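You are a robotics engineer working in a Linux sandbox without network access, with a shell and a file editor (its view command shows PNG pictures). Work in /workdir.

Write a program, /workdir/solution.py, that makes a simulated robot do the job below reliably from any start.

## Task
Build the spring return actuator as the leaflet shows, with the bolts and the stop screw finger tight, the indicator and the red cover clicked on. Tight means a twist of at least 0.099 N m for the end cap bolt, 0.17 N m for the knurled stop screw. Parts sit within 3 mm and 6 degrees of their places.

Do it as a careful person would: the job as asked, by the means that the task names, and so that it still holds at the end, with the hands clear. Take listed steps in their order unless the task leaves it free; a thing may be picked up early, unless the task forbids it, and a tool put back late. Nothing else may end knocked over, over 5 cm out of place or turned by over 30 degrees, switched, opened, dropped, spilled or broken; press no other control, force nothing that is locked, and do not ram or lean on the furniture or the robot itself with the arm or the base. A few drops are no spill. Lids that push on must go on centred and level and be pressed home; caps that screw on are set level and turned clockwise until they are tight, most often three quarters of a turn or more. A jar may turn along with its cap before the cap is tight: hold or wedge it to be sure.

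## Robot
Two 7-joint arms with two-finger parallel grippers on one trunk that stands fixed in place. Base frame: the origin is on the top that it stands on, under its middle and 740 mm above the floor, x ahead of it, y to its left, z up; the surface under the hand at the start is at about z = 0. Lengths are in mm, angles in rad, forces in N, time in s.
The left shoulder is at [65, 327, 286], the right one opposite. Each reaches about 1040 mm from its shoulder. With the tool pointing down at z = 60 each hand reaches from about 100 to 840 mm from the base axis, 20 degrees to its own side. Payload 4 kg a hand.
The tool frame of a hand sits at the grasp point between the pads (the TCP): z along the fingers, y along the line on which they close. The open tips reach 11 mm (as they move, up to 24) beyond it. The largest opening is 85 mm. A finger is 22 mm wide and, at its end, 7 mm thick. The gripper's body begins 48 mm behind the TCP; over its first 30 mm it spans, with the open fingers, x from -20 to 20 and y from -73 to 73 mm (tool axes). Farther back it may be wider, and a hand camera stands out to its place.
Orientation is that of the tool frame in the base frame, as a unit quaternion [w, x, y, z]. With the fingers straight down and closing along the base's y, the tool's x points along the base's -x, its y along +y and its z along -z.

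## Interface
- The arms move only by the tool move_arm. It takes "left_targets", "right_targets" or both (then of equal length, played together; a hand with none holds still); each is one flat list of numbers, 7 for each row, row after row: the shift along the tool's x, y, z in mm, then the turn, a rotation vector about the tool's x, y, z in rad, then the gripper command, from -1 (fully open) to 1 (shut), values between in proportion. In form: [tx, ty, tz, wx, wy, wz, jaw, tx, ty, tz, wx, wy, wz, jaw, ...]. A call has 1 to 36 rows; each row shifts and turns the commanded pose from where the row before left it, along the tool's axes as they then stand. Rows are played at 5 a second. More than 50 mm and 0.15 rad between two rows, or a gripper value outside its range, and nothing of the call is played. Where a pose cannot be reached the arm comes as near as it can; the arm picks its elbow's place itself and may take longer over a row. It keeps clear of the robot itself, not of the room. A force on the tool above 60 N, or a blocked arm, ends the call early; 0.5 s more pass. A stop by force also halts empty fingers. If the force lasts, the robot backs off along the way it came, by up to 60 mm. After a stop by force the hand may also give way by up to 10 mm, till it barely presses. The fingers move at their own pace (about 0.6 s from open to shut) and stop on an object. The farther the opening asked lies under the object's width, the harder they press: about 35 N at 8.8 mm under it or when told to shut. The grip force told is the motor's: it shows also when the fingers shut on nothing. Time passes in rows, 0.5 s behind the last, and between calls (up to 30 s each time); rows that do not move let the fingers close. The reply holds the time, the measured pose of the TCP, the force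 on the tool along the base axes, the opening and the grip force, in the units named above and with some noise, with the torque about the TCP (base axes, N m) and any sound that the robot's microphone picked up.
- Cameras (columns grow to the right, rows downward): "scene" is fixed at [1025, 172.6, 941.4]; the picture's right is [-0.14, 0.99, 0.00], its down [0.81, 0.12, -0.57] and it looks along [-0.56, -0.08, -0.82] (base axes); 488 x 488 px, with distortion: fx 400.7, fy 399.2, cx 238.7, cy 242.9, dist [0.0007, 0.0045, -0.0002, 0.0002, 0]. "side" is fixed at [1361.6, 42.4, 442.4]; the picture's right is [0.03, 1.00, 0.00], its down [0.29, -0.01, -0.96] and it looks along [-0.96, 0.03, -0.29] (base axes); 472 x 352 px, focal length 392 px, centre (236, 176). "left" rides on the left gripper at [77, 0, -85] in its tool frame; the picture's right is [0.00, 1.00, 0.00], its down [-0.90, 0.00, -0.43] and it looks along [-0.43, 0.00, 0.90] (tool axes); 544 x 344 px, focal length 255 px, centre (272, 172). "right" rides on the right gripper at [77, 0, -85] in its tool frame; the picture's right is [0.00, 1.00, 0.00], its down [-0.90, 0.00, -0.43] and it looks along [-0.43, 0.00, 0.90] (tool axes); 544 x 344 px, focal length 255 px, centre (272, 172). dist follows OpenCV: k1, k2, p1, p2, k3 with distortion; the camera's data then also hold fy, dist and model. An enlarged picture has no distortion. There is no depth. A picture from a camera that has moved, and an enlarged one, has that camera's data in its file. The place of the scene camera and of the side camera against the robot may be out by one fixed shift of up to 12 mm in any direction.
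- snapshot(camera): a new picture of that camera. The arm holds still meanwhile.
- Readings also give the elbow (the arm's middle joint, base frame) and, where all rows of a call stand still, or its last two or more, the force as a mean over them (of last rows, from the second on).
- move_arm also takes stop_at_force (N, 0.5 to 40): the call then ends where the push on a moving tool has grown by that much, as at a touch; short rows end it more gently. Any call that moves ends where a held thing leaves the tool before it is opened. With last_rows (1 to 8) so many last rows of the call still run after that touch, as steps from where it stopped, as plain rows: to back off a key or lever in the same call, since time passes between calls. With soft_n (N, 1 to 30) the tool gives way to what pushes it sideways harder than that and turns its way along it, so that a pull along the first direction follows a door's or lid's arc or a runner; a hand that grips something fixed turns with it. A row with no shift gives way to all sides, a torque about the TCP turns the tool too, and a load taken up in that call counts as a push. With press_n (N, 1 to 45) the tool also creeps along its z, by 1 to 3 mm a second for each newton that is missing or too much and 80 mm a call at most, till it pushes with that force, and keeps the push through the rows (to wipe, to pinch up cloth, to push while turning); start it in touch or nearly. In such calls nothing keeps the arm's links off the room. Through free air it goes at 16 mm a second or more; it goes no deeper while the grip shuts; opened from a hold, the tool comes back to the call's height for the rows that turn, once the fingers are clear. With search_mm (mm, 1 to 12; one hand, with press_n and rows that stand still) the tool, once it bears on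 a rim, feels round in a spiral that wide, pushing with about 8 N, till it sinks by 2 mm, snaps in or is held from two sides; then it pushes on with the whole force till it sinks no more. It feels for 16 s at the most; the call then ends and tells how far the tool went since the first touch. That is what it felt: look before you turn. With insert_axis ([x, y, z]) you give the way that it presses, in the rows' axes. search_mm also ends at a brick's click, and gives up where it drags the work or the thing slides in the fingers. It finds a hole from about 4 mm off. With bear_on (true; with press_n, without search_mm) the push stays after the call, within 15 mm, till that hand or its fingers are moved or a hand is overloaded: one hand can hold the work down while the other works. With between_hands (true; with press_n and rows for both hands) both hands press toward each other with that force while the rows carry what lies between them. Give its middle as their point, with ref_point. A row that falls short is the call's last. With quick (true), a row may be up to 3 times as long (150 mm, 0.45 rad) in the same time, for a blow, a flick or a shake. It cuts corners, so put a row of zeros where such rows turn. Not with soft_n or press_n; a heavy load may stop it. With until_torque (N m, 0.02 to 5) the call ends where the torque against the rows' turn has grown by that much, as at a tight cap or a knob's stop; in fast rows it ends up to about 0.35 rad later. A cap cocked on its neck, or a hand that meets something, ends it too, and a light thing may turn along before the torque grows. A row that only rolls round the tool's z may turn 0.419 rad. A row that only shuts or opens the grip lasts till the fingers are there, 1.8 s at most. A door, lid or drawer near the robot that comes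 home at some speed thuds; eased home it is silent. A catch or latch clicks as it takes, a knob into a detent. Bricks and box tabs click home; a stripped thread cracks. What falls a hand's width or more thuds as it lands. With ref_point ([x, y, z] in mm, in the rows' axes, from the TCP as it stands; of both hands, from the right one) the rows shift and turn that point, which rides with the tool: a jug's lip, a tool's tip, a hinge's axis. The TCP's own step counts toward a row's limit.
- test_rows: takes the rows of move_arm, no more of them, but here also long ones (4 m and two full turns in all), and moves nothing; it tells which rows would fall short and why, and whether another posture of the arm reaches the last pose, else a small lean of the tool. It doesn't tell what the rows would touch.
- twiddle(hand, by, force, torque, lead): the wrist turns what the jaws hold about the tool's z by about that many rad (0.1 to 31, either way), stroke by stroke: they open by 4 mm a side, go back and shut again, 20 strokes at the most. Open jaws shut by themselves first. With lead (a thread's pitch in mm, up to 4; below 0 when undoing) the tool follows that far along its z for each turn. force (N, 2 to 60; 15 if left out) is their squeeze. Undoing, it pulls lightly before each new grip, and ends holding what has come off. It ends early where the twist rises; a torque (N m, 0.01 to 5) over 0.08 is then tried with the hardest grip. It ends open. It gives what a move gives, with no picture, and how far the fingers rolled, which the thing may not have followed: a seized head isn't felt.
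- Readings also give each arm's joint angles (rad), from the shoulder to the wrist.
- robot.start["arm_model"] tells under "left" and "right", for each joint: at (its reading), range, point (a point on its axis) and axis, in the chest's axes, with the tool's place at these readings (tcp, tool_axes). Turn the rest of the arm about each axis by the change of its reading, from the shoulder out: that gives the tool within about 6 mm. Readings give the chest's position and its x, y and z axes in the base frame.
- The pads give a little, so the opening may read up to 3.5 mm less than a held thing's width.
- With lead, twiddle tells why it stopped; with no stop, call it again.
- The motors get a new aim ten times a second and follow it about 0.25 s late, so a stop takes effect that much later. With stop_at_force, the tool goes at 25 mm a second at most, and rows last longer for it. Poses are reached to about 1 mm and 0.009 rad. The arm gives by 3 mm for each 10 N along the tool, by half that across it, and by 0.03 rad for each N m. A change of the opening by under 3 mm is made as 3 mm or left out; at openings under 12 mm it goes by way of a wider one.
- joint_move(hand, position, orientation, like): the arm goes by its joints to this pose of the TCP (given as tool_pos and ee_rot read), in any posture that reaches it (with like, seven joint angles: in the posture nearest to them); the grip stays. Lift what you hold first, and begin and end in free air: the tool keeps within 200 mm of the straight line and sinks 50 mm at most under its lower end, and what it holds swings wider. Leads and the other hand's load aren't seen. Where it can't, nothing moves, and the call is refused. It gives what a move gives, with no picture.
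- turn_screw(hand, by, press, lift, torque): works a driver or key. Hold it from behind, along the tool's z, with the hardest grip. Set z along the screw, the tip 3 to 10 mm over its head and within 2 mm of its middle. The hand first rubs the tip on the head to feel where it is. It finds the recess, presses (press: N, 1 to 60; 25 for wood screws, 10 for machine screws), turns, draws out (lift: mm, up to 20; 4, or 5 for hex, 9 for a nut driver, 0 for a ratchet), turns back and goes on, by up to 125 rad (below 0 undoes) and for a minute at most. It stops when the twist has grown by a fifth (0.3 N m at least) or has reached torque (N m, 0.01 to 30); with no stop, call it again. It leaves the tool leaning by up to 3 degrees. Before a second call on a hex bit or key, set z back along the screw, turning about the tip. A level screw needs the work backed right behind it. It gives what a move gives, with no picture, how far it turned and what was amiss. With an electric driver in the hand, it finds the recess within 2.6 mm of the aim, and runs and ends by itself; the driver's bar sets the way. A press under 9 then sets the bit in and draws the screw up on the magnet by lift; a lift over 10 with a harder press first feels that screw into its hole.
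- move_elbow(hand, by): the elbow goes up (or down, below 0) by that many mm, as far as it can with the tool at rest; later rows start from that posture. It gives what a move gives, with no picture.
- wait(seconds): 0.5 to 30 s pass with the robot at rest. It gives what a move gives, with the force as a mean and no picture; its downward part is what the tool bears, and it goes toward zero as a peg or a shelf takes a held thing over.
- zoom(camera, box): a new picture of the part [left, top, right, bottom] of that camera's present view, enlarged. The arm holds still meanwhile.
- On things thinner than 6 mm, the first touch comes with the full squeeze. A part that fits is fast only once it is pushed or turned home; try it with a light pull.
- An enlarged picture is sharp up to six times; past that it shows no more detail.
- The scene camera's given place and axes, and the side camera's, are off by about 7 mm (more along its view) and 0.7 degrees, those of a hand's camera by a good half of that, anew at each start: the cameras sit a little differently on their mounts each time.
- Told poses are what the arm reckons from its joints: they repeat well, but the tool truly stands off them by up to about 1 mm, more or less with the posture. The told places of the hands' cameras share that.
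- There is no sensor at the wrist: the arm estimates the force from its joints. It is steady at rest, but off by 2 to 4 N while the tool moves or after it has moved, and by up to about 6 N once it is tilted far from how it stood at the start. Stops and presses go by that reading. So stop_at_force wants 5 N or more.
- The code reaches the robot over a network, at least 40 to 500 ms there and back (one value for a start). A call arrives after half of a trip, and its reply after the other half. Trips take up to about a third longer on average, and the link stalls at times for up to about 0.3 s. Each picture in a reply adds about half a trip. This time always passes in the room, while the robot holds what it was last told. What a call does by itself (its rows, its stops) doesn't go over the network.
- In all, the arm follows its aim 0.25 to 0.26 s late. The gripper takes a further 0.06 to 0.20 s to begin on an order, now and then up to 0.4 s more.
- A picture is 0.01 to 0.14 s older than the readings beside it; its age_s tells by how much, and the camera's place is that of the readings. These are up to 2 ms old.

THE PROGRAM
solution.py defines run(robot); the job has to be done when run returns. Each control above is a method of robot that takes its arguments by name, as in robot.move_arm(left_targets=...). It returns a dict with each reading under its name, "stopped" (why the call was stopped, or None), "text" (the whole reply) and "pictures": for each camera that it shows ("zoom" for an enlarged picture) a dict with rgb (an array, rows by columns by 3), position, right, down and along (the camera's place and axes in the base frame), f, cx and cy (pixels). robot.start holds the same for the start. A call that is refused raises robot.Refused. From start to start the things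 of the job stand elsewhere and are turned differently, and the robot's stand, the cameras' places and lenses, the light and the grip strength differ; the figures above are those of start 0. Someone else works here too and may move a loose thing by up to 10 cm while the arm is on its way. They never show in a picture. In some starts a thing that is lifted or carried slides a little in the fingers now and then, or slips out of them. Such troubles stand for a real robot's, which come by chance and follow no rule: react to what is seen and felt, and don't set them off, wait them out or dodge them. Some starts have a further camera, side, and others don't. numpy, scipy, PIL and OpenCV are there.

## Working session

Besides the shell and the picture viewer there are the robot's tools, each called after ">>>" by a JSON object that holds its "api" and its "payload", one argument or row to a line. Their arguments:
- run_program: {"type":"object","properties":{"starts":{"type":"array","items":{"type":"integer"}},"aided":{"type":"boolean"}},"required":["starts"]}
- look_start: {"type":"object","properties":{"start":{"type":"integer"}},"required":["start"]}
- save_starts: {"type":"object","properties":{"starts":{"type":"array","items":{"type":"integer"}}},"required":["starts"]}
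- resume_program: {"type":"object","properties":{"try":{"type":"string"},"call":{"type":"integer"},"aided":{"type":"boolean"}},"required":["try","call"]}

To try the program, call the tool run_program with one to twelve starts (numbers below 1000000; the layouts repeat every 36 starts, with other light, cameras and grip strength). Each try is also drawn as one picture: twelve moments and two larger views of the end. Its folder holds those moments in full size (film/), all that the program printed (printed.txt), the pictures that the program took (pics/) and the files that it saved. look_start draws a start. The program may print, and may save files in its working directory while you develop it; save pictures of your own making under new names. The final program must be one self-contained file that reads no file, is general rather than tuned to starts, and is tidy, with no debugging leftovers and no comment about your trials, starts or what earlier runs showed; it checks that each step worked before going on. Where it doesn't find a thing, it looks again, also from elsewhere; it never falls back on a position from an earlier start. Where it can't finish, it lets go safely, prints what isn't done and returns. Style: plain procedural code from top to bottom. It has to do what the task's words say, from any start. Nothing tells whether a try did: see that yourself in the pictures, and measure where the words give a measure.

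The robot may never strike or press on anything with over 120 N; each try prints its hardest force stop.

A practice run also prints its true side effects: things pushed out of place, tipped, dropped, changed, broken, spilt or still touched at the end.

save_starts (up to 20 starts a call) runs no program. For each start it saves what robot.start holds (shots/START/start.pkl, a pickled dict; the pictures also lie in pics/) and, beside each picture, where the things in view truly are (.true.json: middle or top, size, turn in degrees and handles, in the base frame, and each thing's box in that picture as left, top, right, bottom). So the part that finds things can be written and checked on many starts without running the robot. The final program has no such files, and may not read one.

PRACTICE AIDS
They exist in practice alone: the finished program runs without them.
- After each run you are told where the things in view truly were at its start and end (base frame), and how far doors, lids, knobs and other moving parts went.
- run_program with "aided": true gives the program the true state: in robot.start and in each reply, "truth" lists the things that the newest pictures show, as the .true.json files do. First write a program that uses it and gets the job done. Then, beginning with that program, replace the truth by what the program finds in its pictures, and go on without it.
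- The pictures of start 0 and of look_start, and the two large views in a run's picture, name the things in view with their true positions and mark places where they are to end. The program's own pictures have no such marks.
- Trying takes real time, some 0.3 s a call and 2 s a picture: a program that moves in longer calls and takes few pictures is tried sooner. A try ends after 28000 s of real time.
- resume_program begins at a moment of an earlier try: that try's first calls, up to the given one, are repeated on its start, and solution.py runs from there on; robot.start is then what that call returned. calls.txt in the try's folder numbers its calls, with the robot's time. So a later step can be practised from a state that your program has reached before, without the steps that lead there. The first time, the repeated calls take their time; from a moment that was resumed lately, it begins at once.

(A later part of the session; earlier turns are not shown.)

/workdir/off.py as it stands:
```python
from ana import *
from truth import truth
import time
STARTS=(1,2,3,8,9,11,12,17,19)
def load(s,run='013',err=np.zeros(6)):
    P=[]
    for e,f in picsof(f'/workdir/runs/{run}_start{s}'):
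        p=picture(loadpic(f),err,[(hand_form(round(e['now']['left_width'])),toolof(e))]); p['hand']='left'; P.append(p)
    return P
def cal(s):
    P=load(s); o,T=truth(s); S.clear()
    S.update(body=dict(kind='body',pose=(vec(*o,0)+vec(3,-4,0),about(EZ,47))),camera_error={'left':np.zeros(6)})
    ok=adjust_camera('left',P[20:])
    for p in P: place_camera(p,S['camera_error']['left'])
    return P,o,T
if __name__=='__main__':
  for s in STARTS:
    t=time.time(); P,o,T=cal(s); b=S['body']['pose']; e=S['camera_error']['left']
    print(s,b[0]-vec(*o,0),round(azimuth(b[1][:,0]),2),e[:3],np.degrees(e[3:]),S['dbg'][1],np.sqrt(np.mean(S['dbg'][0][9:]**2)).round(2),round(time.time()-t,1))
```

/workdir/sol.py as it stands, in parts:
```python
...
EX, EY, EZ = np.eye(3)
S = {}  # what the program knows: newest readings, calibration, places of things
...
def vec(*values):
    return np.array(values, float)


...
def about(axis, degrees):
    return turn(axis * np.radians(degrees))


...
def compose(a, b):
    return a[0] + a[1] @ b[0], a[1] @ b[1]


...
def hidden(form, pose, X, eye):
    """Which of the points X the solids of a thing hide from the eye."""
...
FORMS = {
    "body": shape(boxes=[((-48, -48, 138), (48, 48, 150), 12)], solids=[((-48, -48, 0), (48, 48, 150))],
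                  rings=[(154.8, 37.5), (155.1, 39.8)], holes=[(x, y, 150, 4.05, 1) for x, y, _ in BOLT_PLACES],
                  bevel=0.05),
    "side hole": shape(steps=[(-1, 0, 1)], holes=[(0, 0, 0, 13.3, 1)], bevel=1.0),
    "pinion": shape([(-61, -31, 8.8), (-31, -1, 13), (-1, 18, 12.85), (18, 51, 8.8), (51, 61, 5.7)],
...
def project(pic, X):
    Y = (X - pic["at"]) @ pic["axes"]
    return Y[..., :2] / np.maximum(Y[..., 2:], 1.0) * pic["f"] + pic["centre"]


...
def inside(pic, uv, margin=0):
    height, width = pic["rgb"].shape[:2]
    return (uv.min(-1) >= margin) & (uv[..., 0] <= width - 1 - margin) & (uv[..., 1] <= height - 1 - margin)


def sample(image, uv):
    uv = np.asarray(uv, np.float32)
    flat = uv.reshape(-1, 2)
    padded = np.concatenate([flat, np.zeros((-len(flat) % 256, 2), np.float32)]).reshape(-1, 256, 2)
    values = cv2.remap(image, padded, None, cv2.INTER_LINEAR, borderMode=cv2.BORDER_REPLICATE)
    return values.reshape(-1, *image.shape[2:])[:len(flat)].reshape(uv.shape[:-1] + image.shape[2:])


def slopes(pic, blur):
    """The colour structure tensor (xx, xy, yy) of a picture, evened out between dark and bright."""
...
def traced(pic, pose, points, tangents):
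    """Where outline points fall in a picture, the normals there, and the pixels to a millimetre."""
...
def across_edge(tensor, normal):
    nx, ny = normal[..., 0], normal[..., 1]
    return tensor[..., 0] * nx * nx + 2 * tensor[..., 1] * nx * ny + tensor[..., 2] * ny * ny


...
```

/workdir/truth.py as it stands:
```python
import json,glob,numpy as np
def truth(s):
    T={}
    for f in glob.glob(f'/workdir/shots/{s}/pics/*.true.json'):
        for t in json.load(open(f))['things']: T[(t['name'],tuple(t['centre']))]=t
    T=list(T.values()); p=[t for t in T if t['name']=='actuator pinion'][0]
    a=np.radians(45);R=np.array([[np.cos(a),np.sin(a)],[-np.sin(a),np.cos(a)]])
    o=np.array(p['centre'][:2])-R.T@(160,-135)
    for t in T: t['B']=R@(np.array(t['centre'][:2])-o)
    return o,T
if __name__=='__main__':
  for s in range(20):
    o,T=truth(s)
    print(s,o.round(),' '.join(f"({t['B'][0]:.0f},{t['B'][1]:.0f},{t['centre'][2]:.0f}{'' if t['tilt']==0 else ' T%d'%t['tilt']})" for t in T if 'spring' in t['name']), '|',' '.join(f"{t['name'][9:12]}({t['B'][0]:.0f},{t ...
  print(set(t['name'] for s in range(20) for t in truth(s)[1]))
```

View /workdir/v/a.png

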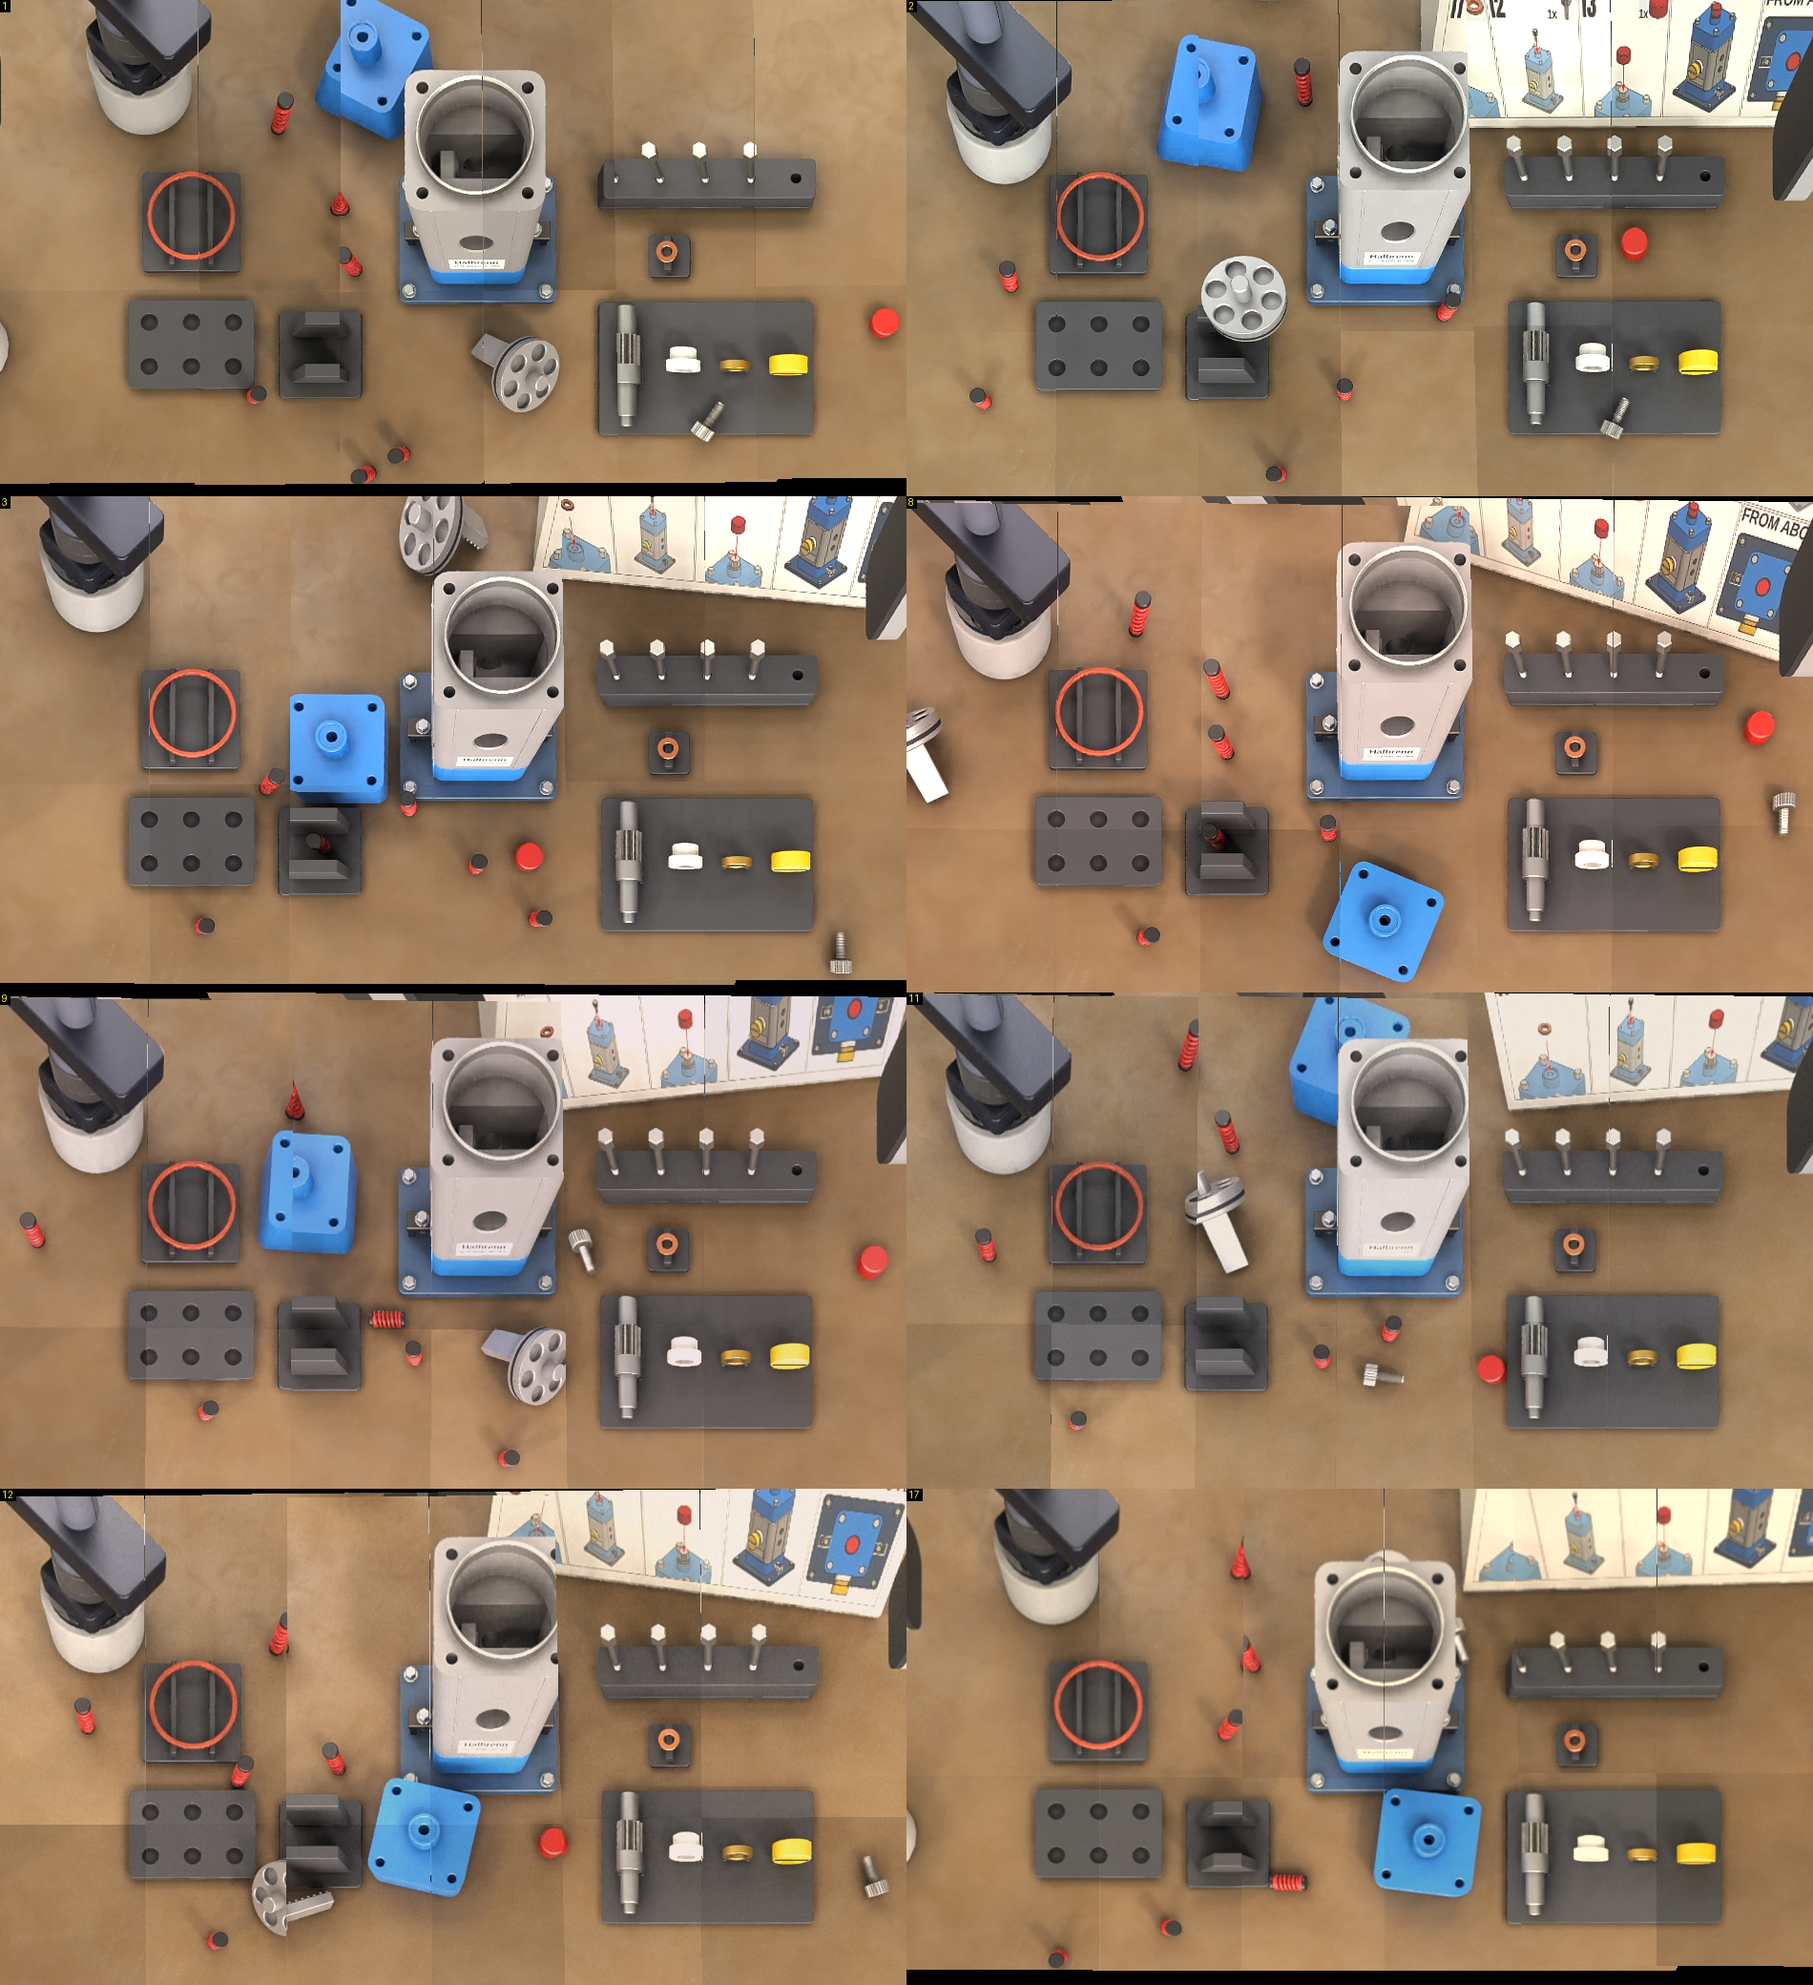

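```bash
cd /workdir && python3 - <<'E'
from truth import *
for s in range(20):
    o,T=truth(s)
    print(s,' '.join(f"{t['name'][:12]}({t['B'][0]:.0f},{t['B'][1]:.0f},{t['centre'][2]:.0f} y{t['yaw']-45:.0f} T{t['tilt']})" for t in T if t['name'] in('actuator piston',) or ('spring' in t['name'] and t['tilt']) or ('cap' in t['name'] and t['tilt'] not in (0,90))))
E
cat > t6.py <<'E'
from off import *
LY=about(EX,90)
K={'pinion':((160,-135,19),LY),'bush':((218,-129,23),LY),'collar':((270,-135,20.5),LY),'indicator':((324,-135,25),LY),'washer':((200,-17,15.5),np.eye(3)),'bolt':((194,55,54),np.eye(3)),'seal':((-300,21,17),np.eye(3))}
D={}
for s in STARTS:
    P,o,T=cal(s); B=S['body']['pose']
    def col(X):
        out=[]
        for k,p in enumerate(P[:20]):
            if k%5==0: continue
            uv=project(p,X); ok=inside(p,uv,3)&~hidden(*p['fingers'][0],X,p['at'])&~hidden(FORMS['body'],B,X,p['at'])
            if ok.any(): out.append(sample(cv2.GaussianBlur(p['rgb'],(0,0),1.2),uv[ok]))
        return np.concatenate(out)
    inB=lambda g:np.array(g,float)@B[1].T+B[0]
    c=col(inB([(u,v,0) for u in range(-450,450,30) for v in range(-250,30,30)])); gain=vec(150,120,90)/np.median(c,0)
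    def add(k,X): D.setdefault(k,[]).append(col(X)*gain)
    add('table',inB([(u,-230,0) for u in range(-450,450,30)]))
    add('tray',inB([(200,-80,6),(300,-80,6),(250,-190,6),(340,-190,6),(170,45,20),(-320,-110,10),(-168,-120,6),(-300,20,6)]))
    add('body',inB([(44,10,150),(-44,10,150),(10,44,150),(10,-44,150)]))
    add('plate',inB([(0,-60,8),(30,-60,8),(-30,-60,8),(-75,25,8)]))
    for k,(p,R) in K.items():
        pose=compose(B,(vec(*p),R)); add(k,FORMS[k]['core']@pose[1].T+pose[0])
    for t in T:
        c=vec(*t['centre'])
        if 'spring' in t['name'] and t['tilt']==0: add('spring',FORMS['spring']['core']+c)
        if t['name']=='actuator end cap': add('end cap',FORMS['end cap']['core']+c-26*EZ)
        if t['name']=='actuator piston': add('piston',c[None])
for k,v in D.items():
    v=np.concatenate(v)+8; f=np.column_stack([np.log(v[:,0]/v[:,1]),np.log(v[:,2]/v[:,1]),np.log(v.mean(1)/128)])
    print(f'{k:10}',len(v),*[np.percentile(f[:,i],[10,30,50,70,90]) for i in range(3)])
E
python3 t6.py
```

```text
0 actuator pis(-140,-97,51 y29 T0)
1 actuator pis(38,-138,18 y-218 T45)
2 actuator pis(-132,-90,50 y108 T8)
3 actuator pis(-37,202,18 y18 T45)
4 actuator pis(-382,-209,18 y17 T45)
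5 actuator pis(-123,-203,18 y-10 T45)
6 actuator pis(-129,146,18 y40 T45)
7 actuator pis(-253,-228,18 y123 T45)
8 actuator pis(-488,-21,18 y-65 T45)
9 actuator pis(50,-140,18 y-216 T45) return sprin(-94,-92,8 y-1 T90)
10 actuator pis(-289,-99,28 y-17 T45)
11 actuator pis(-172,5,18 y-67 T45)
12 actuator pis(-198,-175,29 y-67 T66)
13 actuator pis(-184,-61,46 y123 T9)
14 actuator pis(-180,-228,18 y-89 T45)
15 actuator pis(-132,-51,18 y-23 T45)
16 actuator pis(14,-170,18 y-3 T45)
17 actuator pis(-7,127,18 y119 T45) return sprin(-102,-162,8 y88 T90)
18 actuator pis(-185,-71,47 y71 T11)
19 actuator pis(56,-127,29 y-47 T66)
table      602 [0.17 0.2  0.22 0.23 0.25] [-0.34 -0.33 -0.31 -0.3  -0.21] [0.04 0.08 0.13 0.17 0.3 ]
tray       165 [0.01 0.03 0.05 0.06 0.08] [-0.06 -0.04 -0.03 -0.02 -0.01] [-0.87 -0.31 -0.25 -0.19 -0.08]
body       103 [0.02 0.04 0.06 0.07 0.09] [-0.08 -0.06 -0.05 -0.05 -0.04] [0.27 0.37 0.43 0.47 0.54]
plate      107 [-0.3  -0.27 -0.25 -0.22 -0.16] [0.18 0.24 0.28 0.3  0.34] [-0.35 -0.24 -0.2  -0.15 -0.09]
pinion     210 [-0.    0.02  0.04  0.05  0.07] [-0.09 -0.07 -0.06 -0.05 -0.04] [0.32 0.38 0.41 0.48 0.65]
bush       265 [0.   0.04 0.05 0.07 0.1 ] [-0.13 -0.1  -0.08 -0.07 -0.04] [0.34 0.56 0.64 0.72 0.8 ]
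collar     198 [0.19 0.22 0.24 0.26 0.29] [-0.84 -0.77 -0.74 -0.71 -0.61] [-0.35 -0.05  0.08  0.21  0.34]
indicator  114 [0.04 0.1  0.14 0.17 0.23] [-1.76 -1.46 -1.28 -1.11 -0.73] [0.24 0.38 0.43 0.47 0.55]
washer     266 [0.42 0.46 0.47 0.49 0.51] [-0.44 -0.41 -0.4  -0.39 -0.36] [-0.09 -0.04  0.05  0.15  0.2 ]
bolt       124 [0.01 0.04 0.05 0.06 0.09] [-0.11 -0.09 -0.08 -0.07 -0.06] [0.25 0.35 0.45 0.57 0.63]
seal       413 [0.5  0.62 0.66 0.69 0.72] [-0.29 -0.28 -0.26 -0.24 -0.18] [-0.21 -0.04  0.02  0.08  0.14]
piston     23 [0.03 0.05 0.06 0.08 0.1 ] [-0.1  -0.06 -0.05 -0.04 -0.04] [-0.33 -0.05  0.18  0.32  0.59]
spring     841 [0.04 0.09 0.78 1.02 1.12] [-0.15 -0.12 -0.09 -0.06 -0.04] [-0.57 -0.46 -0.31 -0.15  0.03]
end cap    247 [-0.69 -0.65 -0.59 -0.5  -0.36] [0.27 0.33 0.37 0.39 0.42] [0.1  0.21 0.26 0.31 0.39]
```

```bash
cd /workdir && cat > t7.py <<'E'
from off import *
PP=[]
for s in (1,2,3,8,9,11):
    P,o,T=cal(s); B=S['body']['pose']
    PP+=[(p,B) for k,p in enumerate(P) if k%5 or k>=20]
def edge(name,axis,c,lo,hi,zs):
    offs=c+np.arange(-7,7.1,.5); out=np.zeros((len(zs),len(offs))); n=0
    t=np.linspace(lo,hi,12)
    for p,B in PP:
        X=np.zeros((len(zs),len(offs),12,3)); X[...,axis]=offs[None,:,None]; X[...,1-axis]=t; X[...,2]=np.array(zs)[:,None,None]
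        X=X.reshape(-1,3); W=X@B[1].T+B[0]
        if inside(p,project(p,W[::97])).mean()<.9 or hidden(FORMS['body'],B,W[::97],p['at']).mean()>.3: continue
        uv,nrm,_=traced(p,B,X,np.tile(np.eye(3)[1-axis],(len(X),1)))
        ten=sample(slopes(p,1),uv); out+=np.log1p(np.maximum(across_edge(ten,nrm),0)/8).reshape(len(zs),len(offs),12).mean(-1); n+=1
    out/=n; mx=ndimage.maximum_filter(out,(7,5))
    pk=sorted([(round(float(out[i,j]),2),float(offs[j]),float(zs[i])) for i,j in zip(*np.nonzero(out==mx))],reverse=True)[:3]
    print(name,'uv'[axis],n,pk)
def box(name,u0,u1,v0,v1,zs):
    edge(name,0,u0,v0+5,v1-5,zs);edge(name,0,u1,v0+5,v1-5,zs);edge(name,1,v0,u0+5,u1-5,zs);edge(name,1,v1,u0+5,u1-5,zs)
Z=np.arange(0,32,1.)
box('tray',130,352,-205,-65,Z); box('rack',128,356,35,75,Z); box('wst',178,222,-39,5,Z); box('spl',-366,-234,-154,-65,Z); box('seal',-351,-249,-32,72,Z); box('ph',-208,-124,-164,-74,Z)
Z=np.arange(40,70,1.); box('w1',-196,-136,-150,-140,Z); box('w2',-196,-136,-98,-88,Z)
box('base',-84,84,-67,67,np.arange(0,20,1.))
E
python3 t7.py
```

```text
tray u 16 [(3.11, 128.5, 5.0), (1.51, 137.0, 28.0), (1.51, 135.0, 31.0)]
tray u 8 [(0.99, 352.5, 5.0), (0.84, 357.5, 0.0), (0.81, 346.0, 11.0)]
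tray v 6 [(1.73, -207.0, 2.0), (1.72, -204.0, 6.0), (0.29, -198.0, 22.0)]
tray v 11 [(2.36, -65.5, 5.0), (1.28, -59.5, 1.0), (0.78, -69.5, 16.0)]
rack u 36 [(2.64, 128.5, 20.0), (2.08, 128.0, 0.0), (0.3, 132.0, 31.0)]
rack u 16 [(1.87, 352.5, 21.0), (0.9, 357.0, 1.0), (0.84, 353.5, 4.0)]
rack v 12 [(1.85, 36.0, 22.0), (1.82, 32.0, 6.0), (1.36, 42.0, 10.0)]
rack v 12 [(1.89, 75.0, 20.0), (1.7, 76.0, 30.0), (1.61, 74.5, 0.0)]
wst u 26 [(3.07, 178.0, 1.0), (3.06, 178.5, 5.0), (2.8, 174.5, 10.0)]
wst u 24 [(2.04, 223.0, 4.0), (1.1, 215.0, 2.0), (0.4, 224.5, 25.0)]
wst v 24 [(2.26, -38.5, 3.0), (1.21, -32.0, 25.0), (1.12, -46.0, 22.0)]
wst v 24 [(1.78, 4.5, 5.0), (1.62, 3.5, 0.0), (1.03, 0.0, 3.0)]
spl u 3 [(1.86, -365.5, 9.0), (1.48, -371.0, 2.0), (0.8, -361.0, 15.0)]
spl u 6 [(3.13, -234.5, 8.0), (2.3, -233.0, 2.0), (1.81, -227.0, 15.0)]
spl v 5 [(2.2, -157.0, 11.0), (2.16, -158.0, 16.0), (0.86, -159.5, 2.0)]
spl v 5 [(1.96, -65.0, 10.0), (1.2, -59.0, 9.0), (0.15, -58.5, 29.0)]
seal u 10 [(1.84, -352.0, 4.0), (1.6, -355.5, 0.0), (1.42, -345.0, 13.0)]
seal u 12 [(2.41, -247.0, 2.0), (2.38, -247.5, 6.0), (1.93, -250.5, 0.0)]
seal v 11 [(2.76, -31.5, 3.0), (2.71, -35.0, 10.0), (1.76, -25.5, 28.0)]
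seal v 11 [(1.94, 68.5, 2.0), (1.88, 69.0, 8.0), (1.87, 65.0, 7.0)]
ph u 10 [(2.08, -214.5, 28.0), (1.51, -208.0, 3.0), (1.49, -206.5, 5.0)]
ph u 21 [(2.27, -122.5, 1.0), (2.16, -119.5, 9.0), (0.73, -118.5, 30.0)]
ph v 18 [(1.91, -165.5, 3.0), (1.71, -167.0, 11.0), (0.46, -157.0, 31.0)]
ph v 22 [(1.59, -74.5, 3.0), (1.4, -72.0, 14.0), (1.01, -68.0, 31.0)]
w1 u 13 [(1.8, -194.5, 59.0), (1.4, -199.0, 69.0), (1.16, -197.0, 65.0)]
w1 u 22 [(1.88, -134.5, 59.0), (0.92, -134.5, 50.0), (0.89, -138.5, 48.0)]
w1 v 18 [(1.32, -150.5, 64.0), (0.85, -157.0, 40.0), (0.75, -154.0, 40.0)]
w1 v 18 [(1.85, -138.5, 59.0), (1.28, -133.0, 41.0), (0.97, -147.0, 46.0)]
w2 u 14 [(1.45, -195.0, 58.0), (1.18, -192.0, 52.0), (1.15, -202.5, 40.0)]
w2 u 30 [(2.48, -135.0, 59.0), (0.78, -138.5, 46.0), (0.71, -140.5, 40.0)]
w2 v 18 [(2.41, -102.5, 58.0), (2.02, -97.5, 40.0), (1.96, -91.0, 60.0)]
w2 v 18 [(2.08, -90.5, 59.0), (1.44, -95.0, 44.0), (1.1, -85.0, 40.0)]
base u 17 [(2.76, -82.0, 9.0), (2.45, -82.0, 2.0), (1.36, -77.0, 1.0)]
base u 16 [(2.5, 82.0, 7.0), (2.13, 79.5, 16.0), (0.59, 88.5, 4.0)]
base v 10 [(2.89, -66.5, 9.0), (2.53, -61.5, 0.0), (2.02, -69.5, 19.0)]
base v 1 [(2.86, 65.0, 1.0), (2.71, 68.0, 17.0), (0.65, 70.5, 0.0)]
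```

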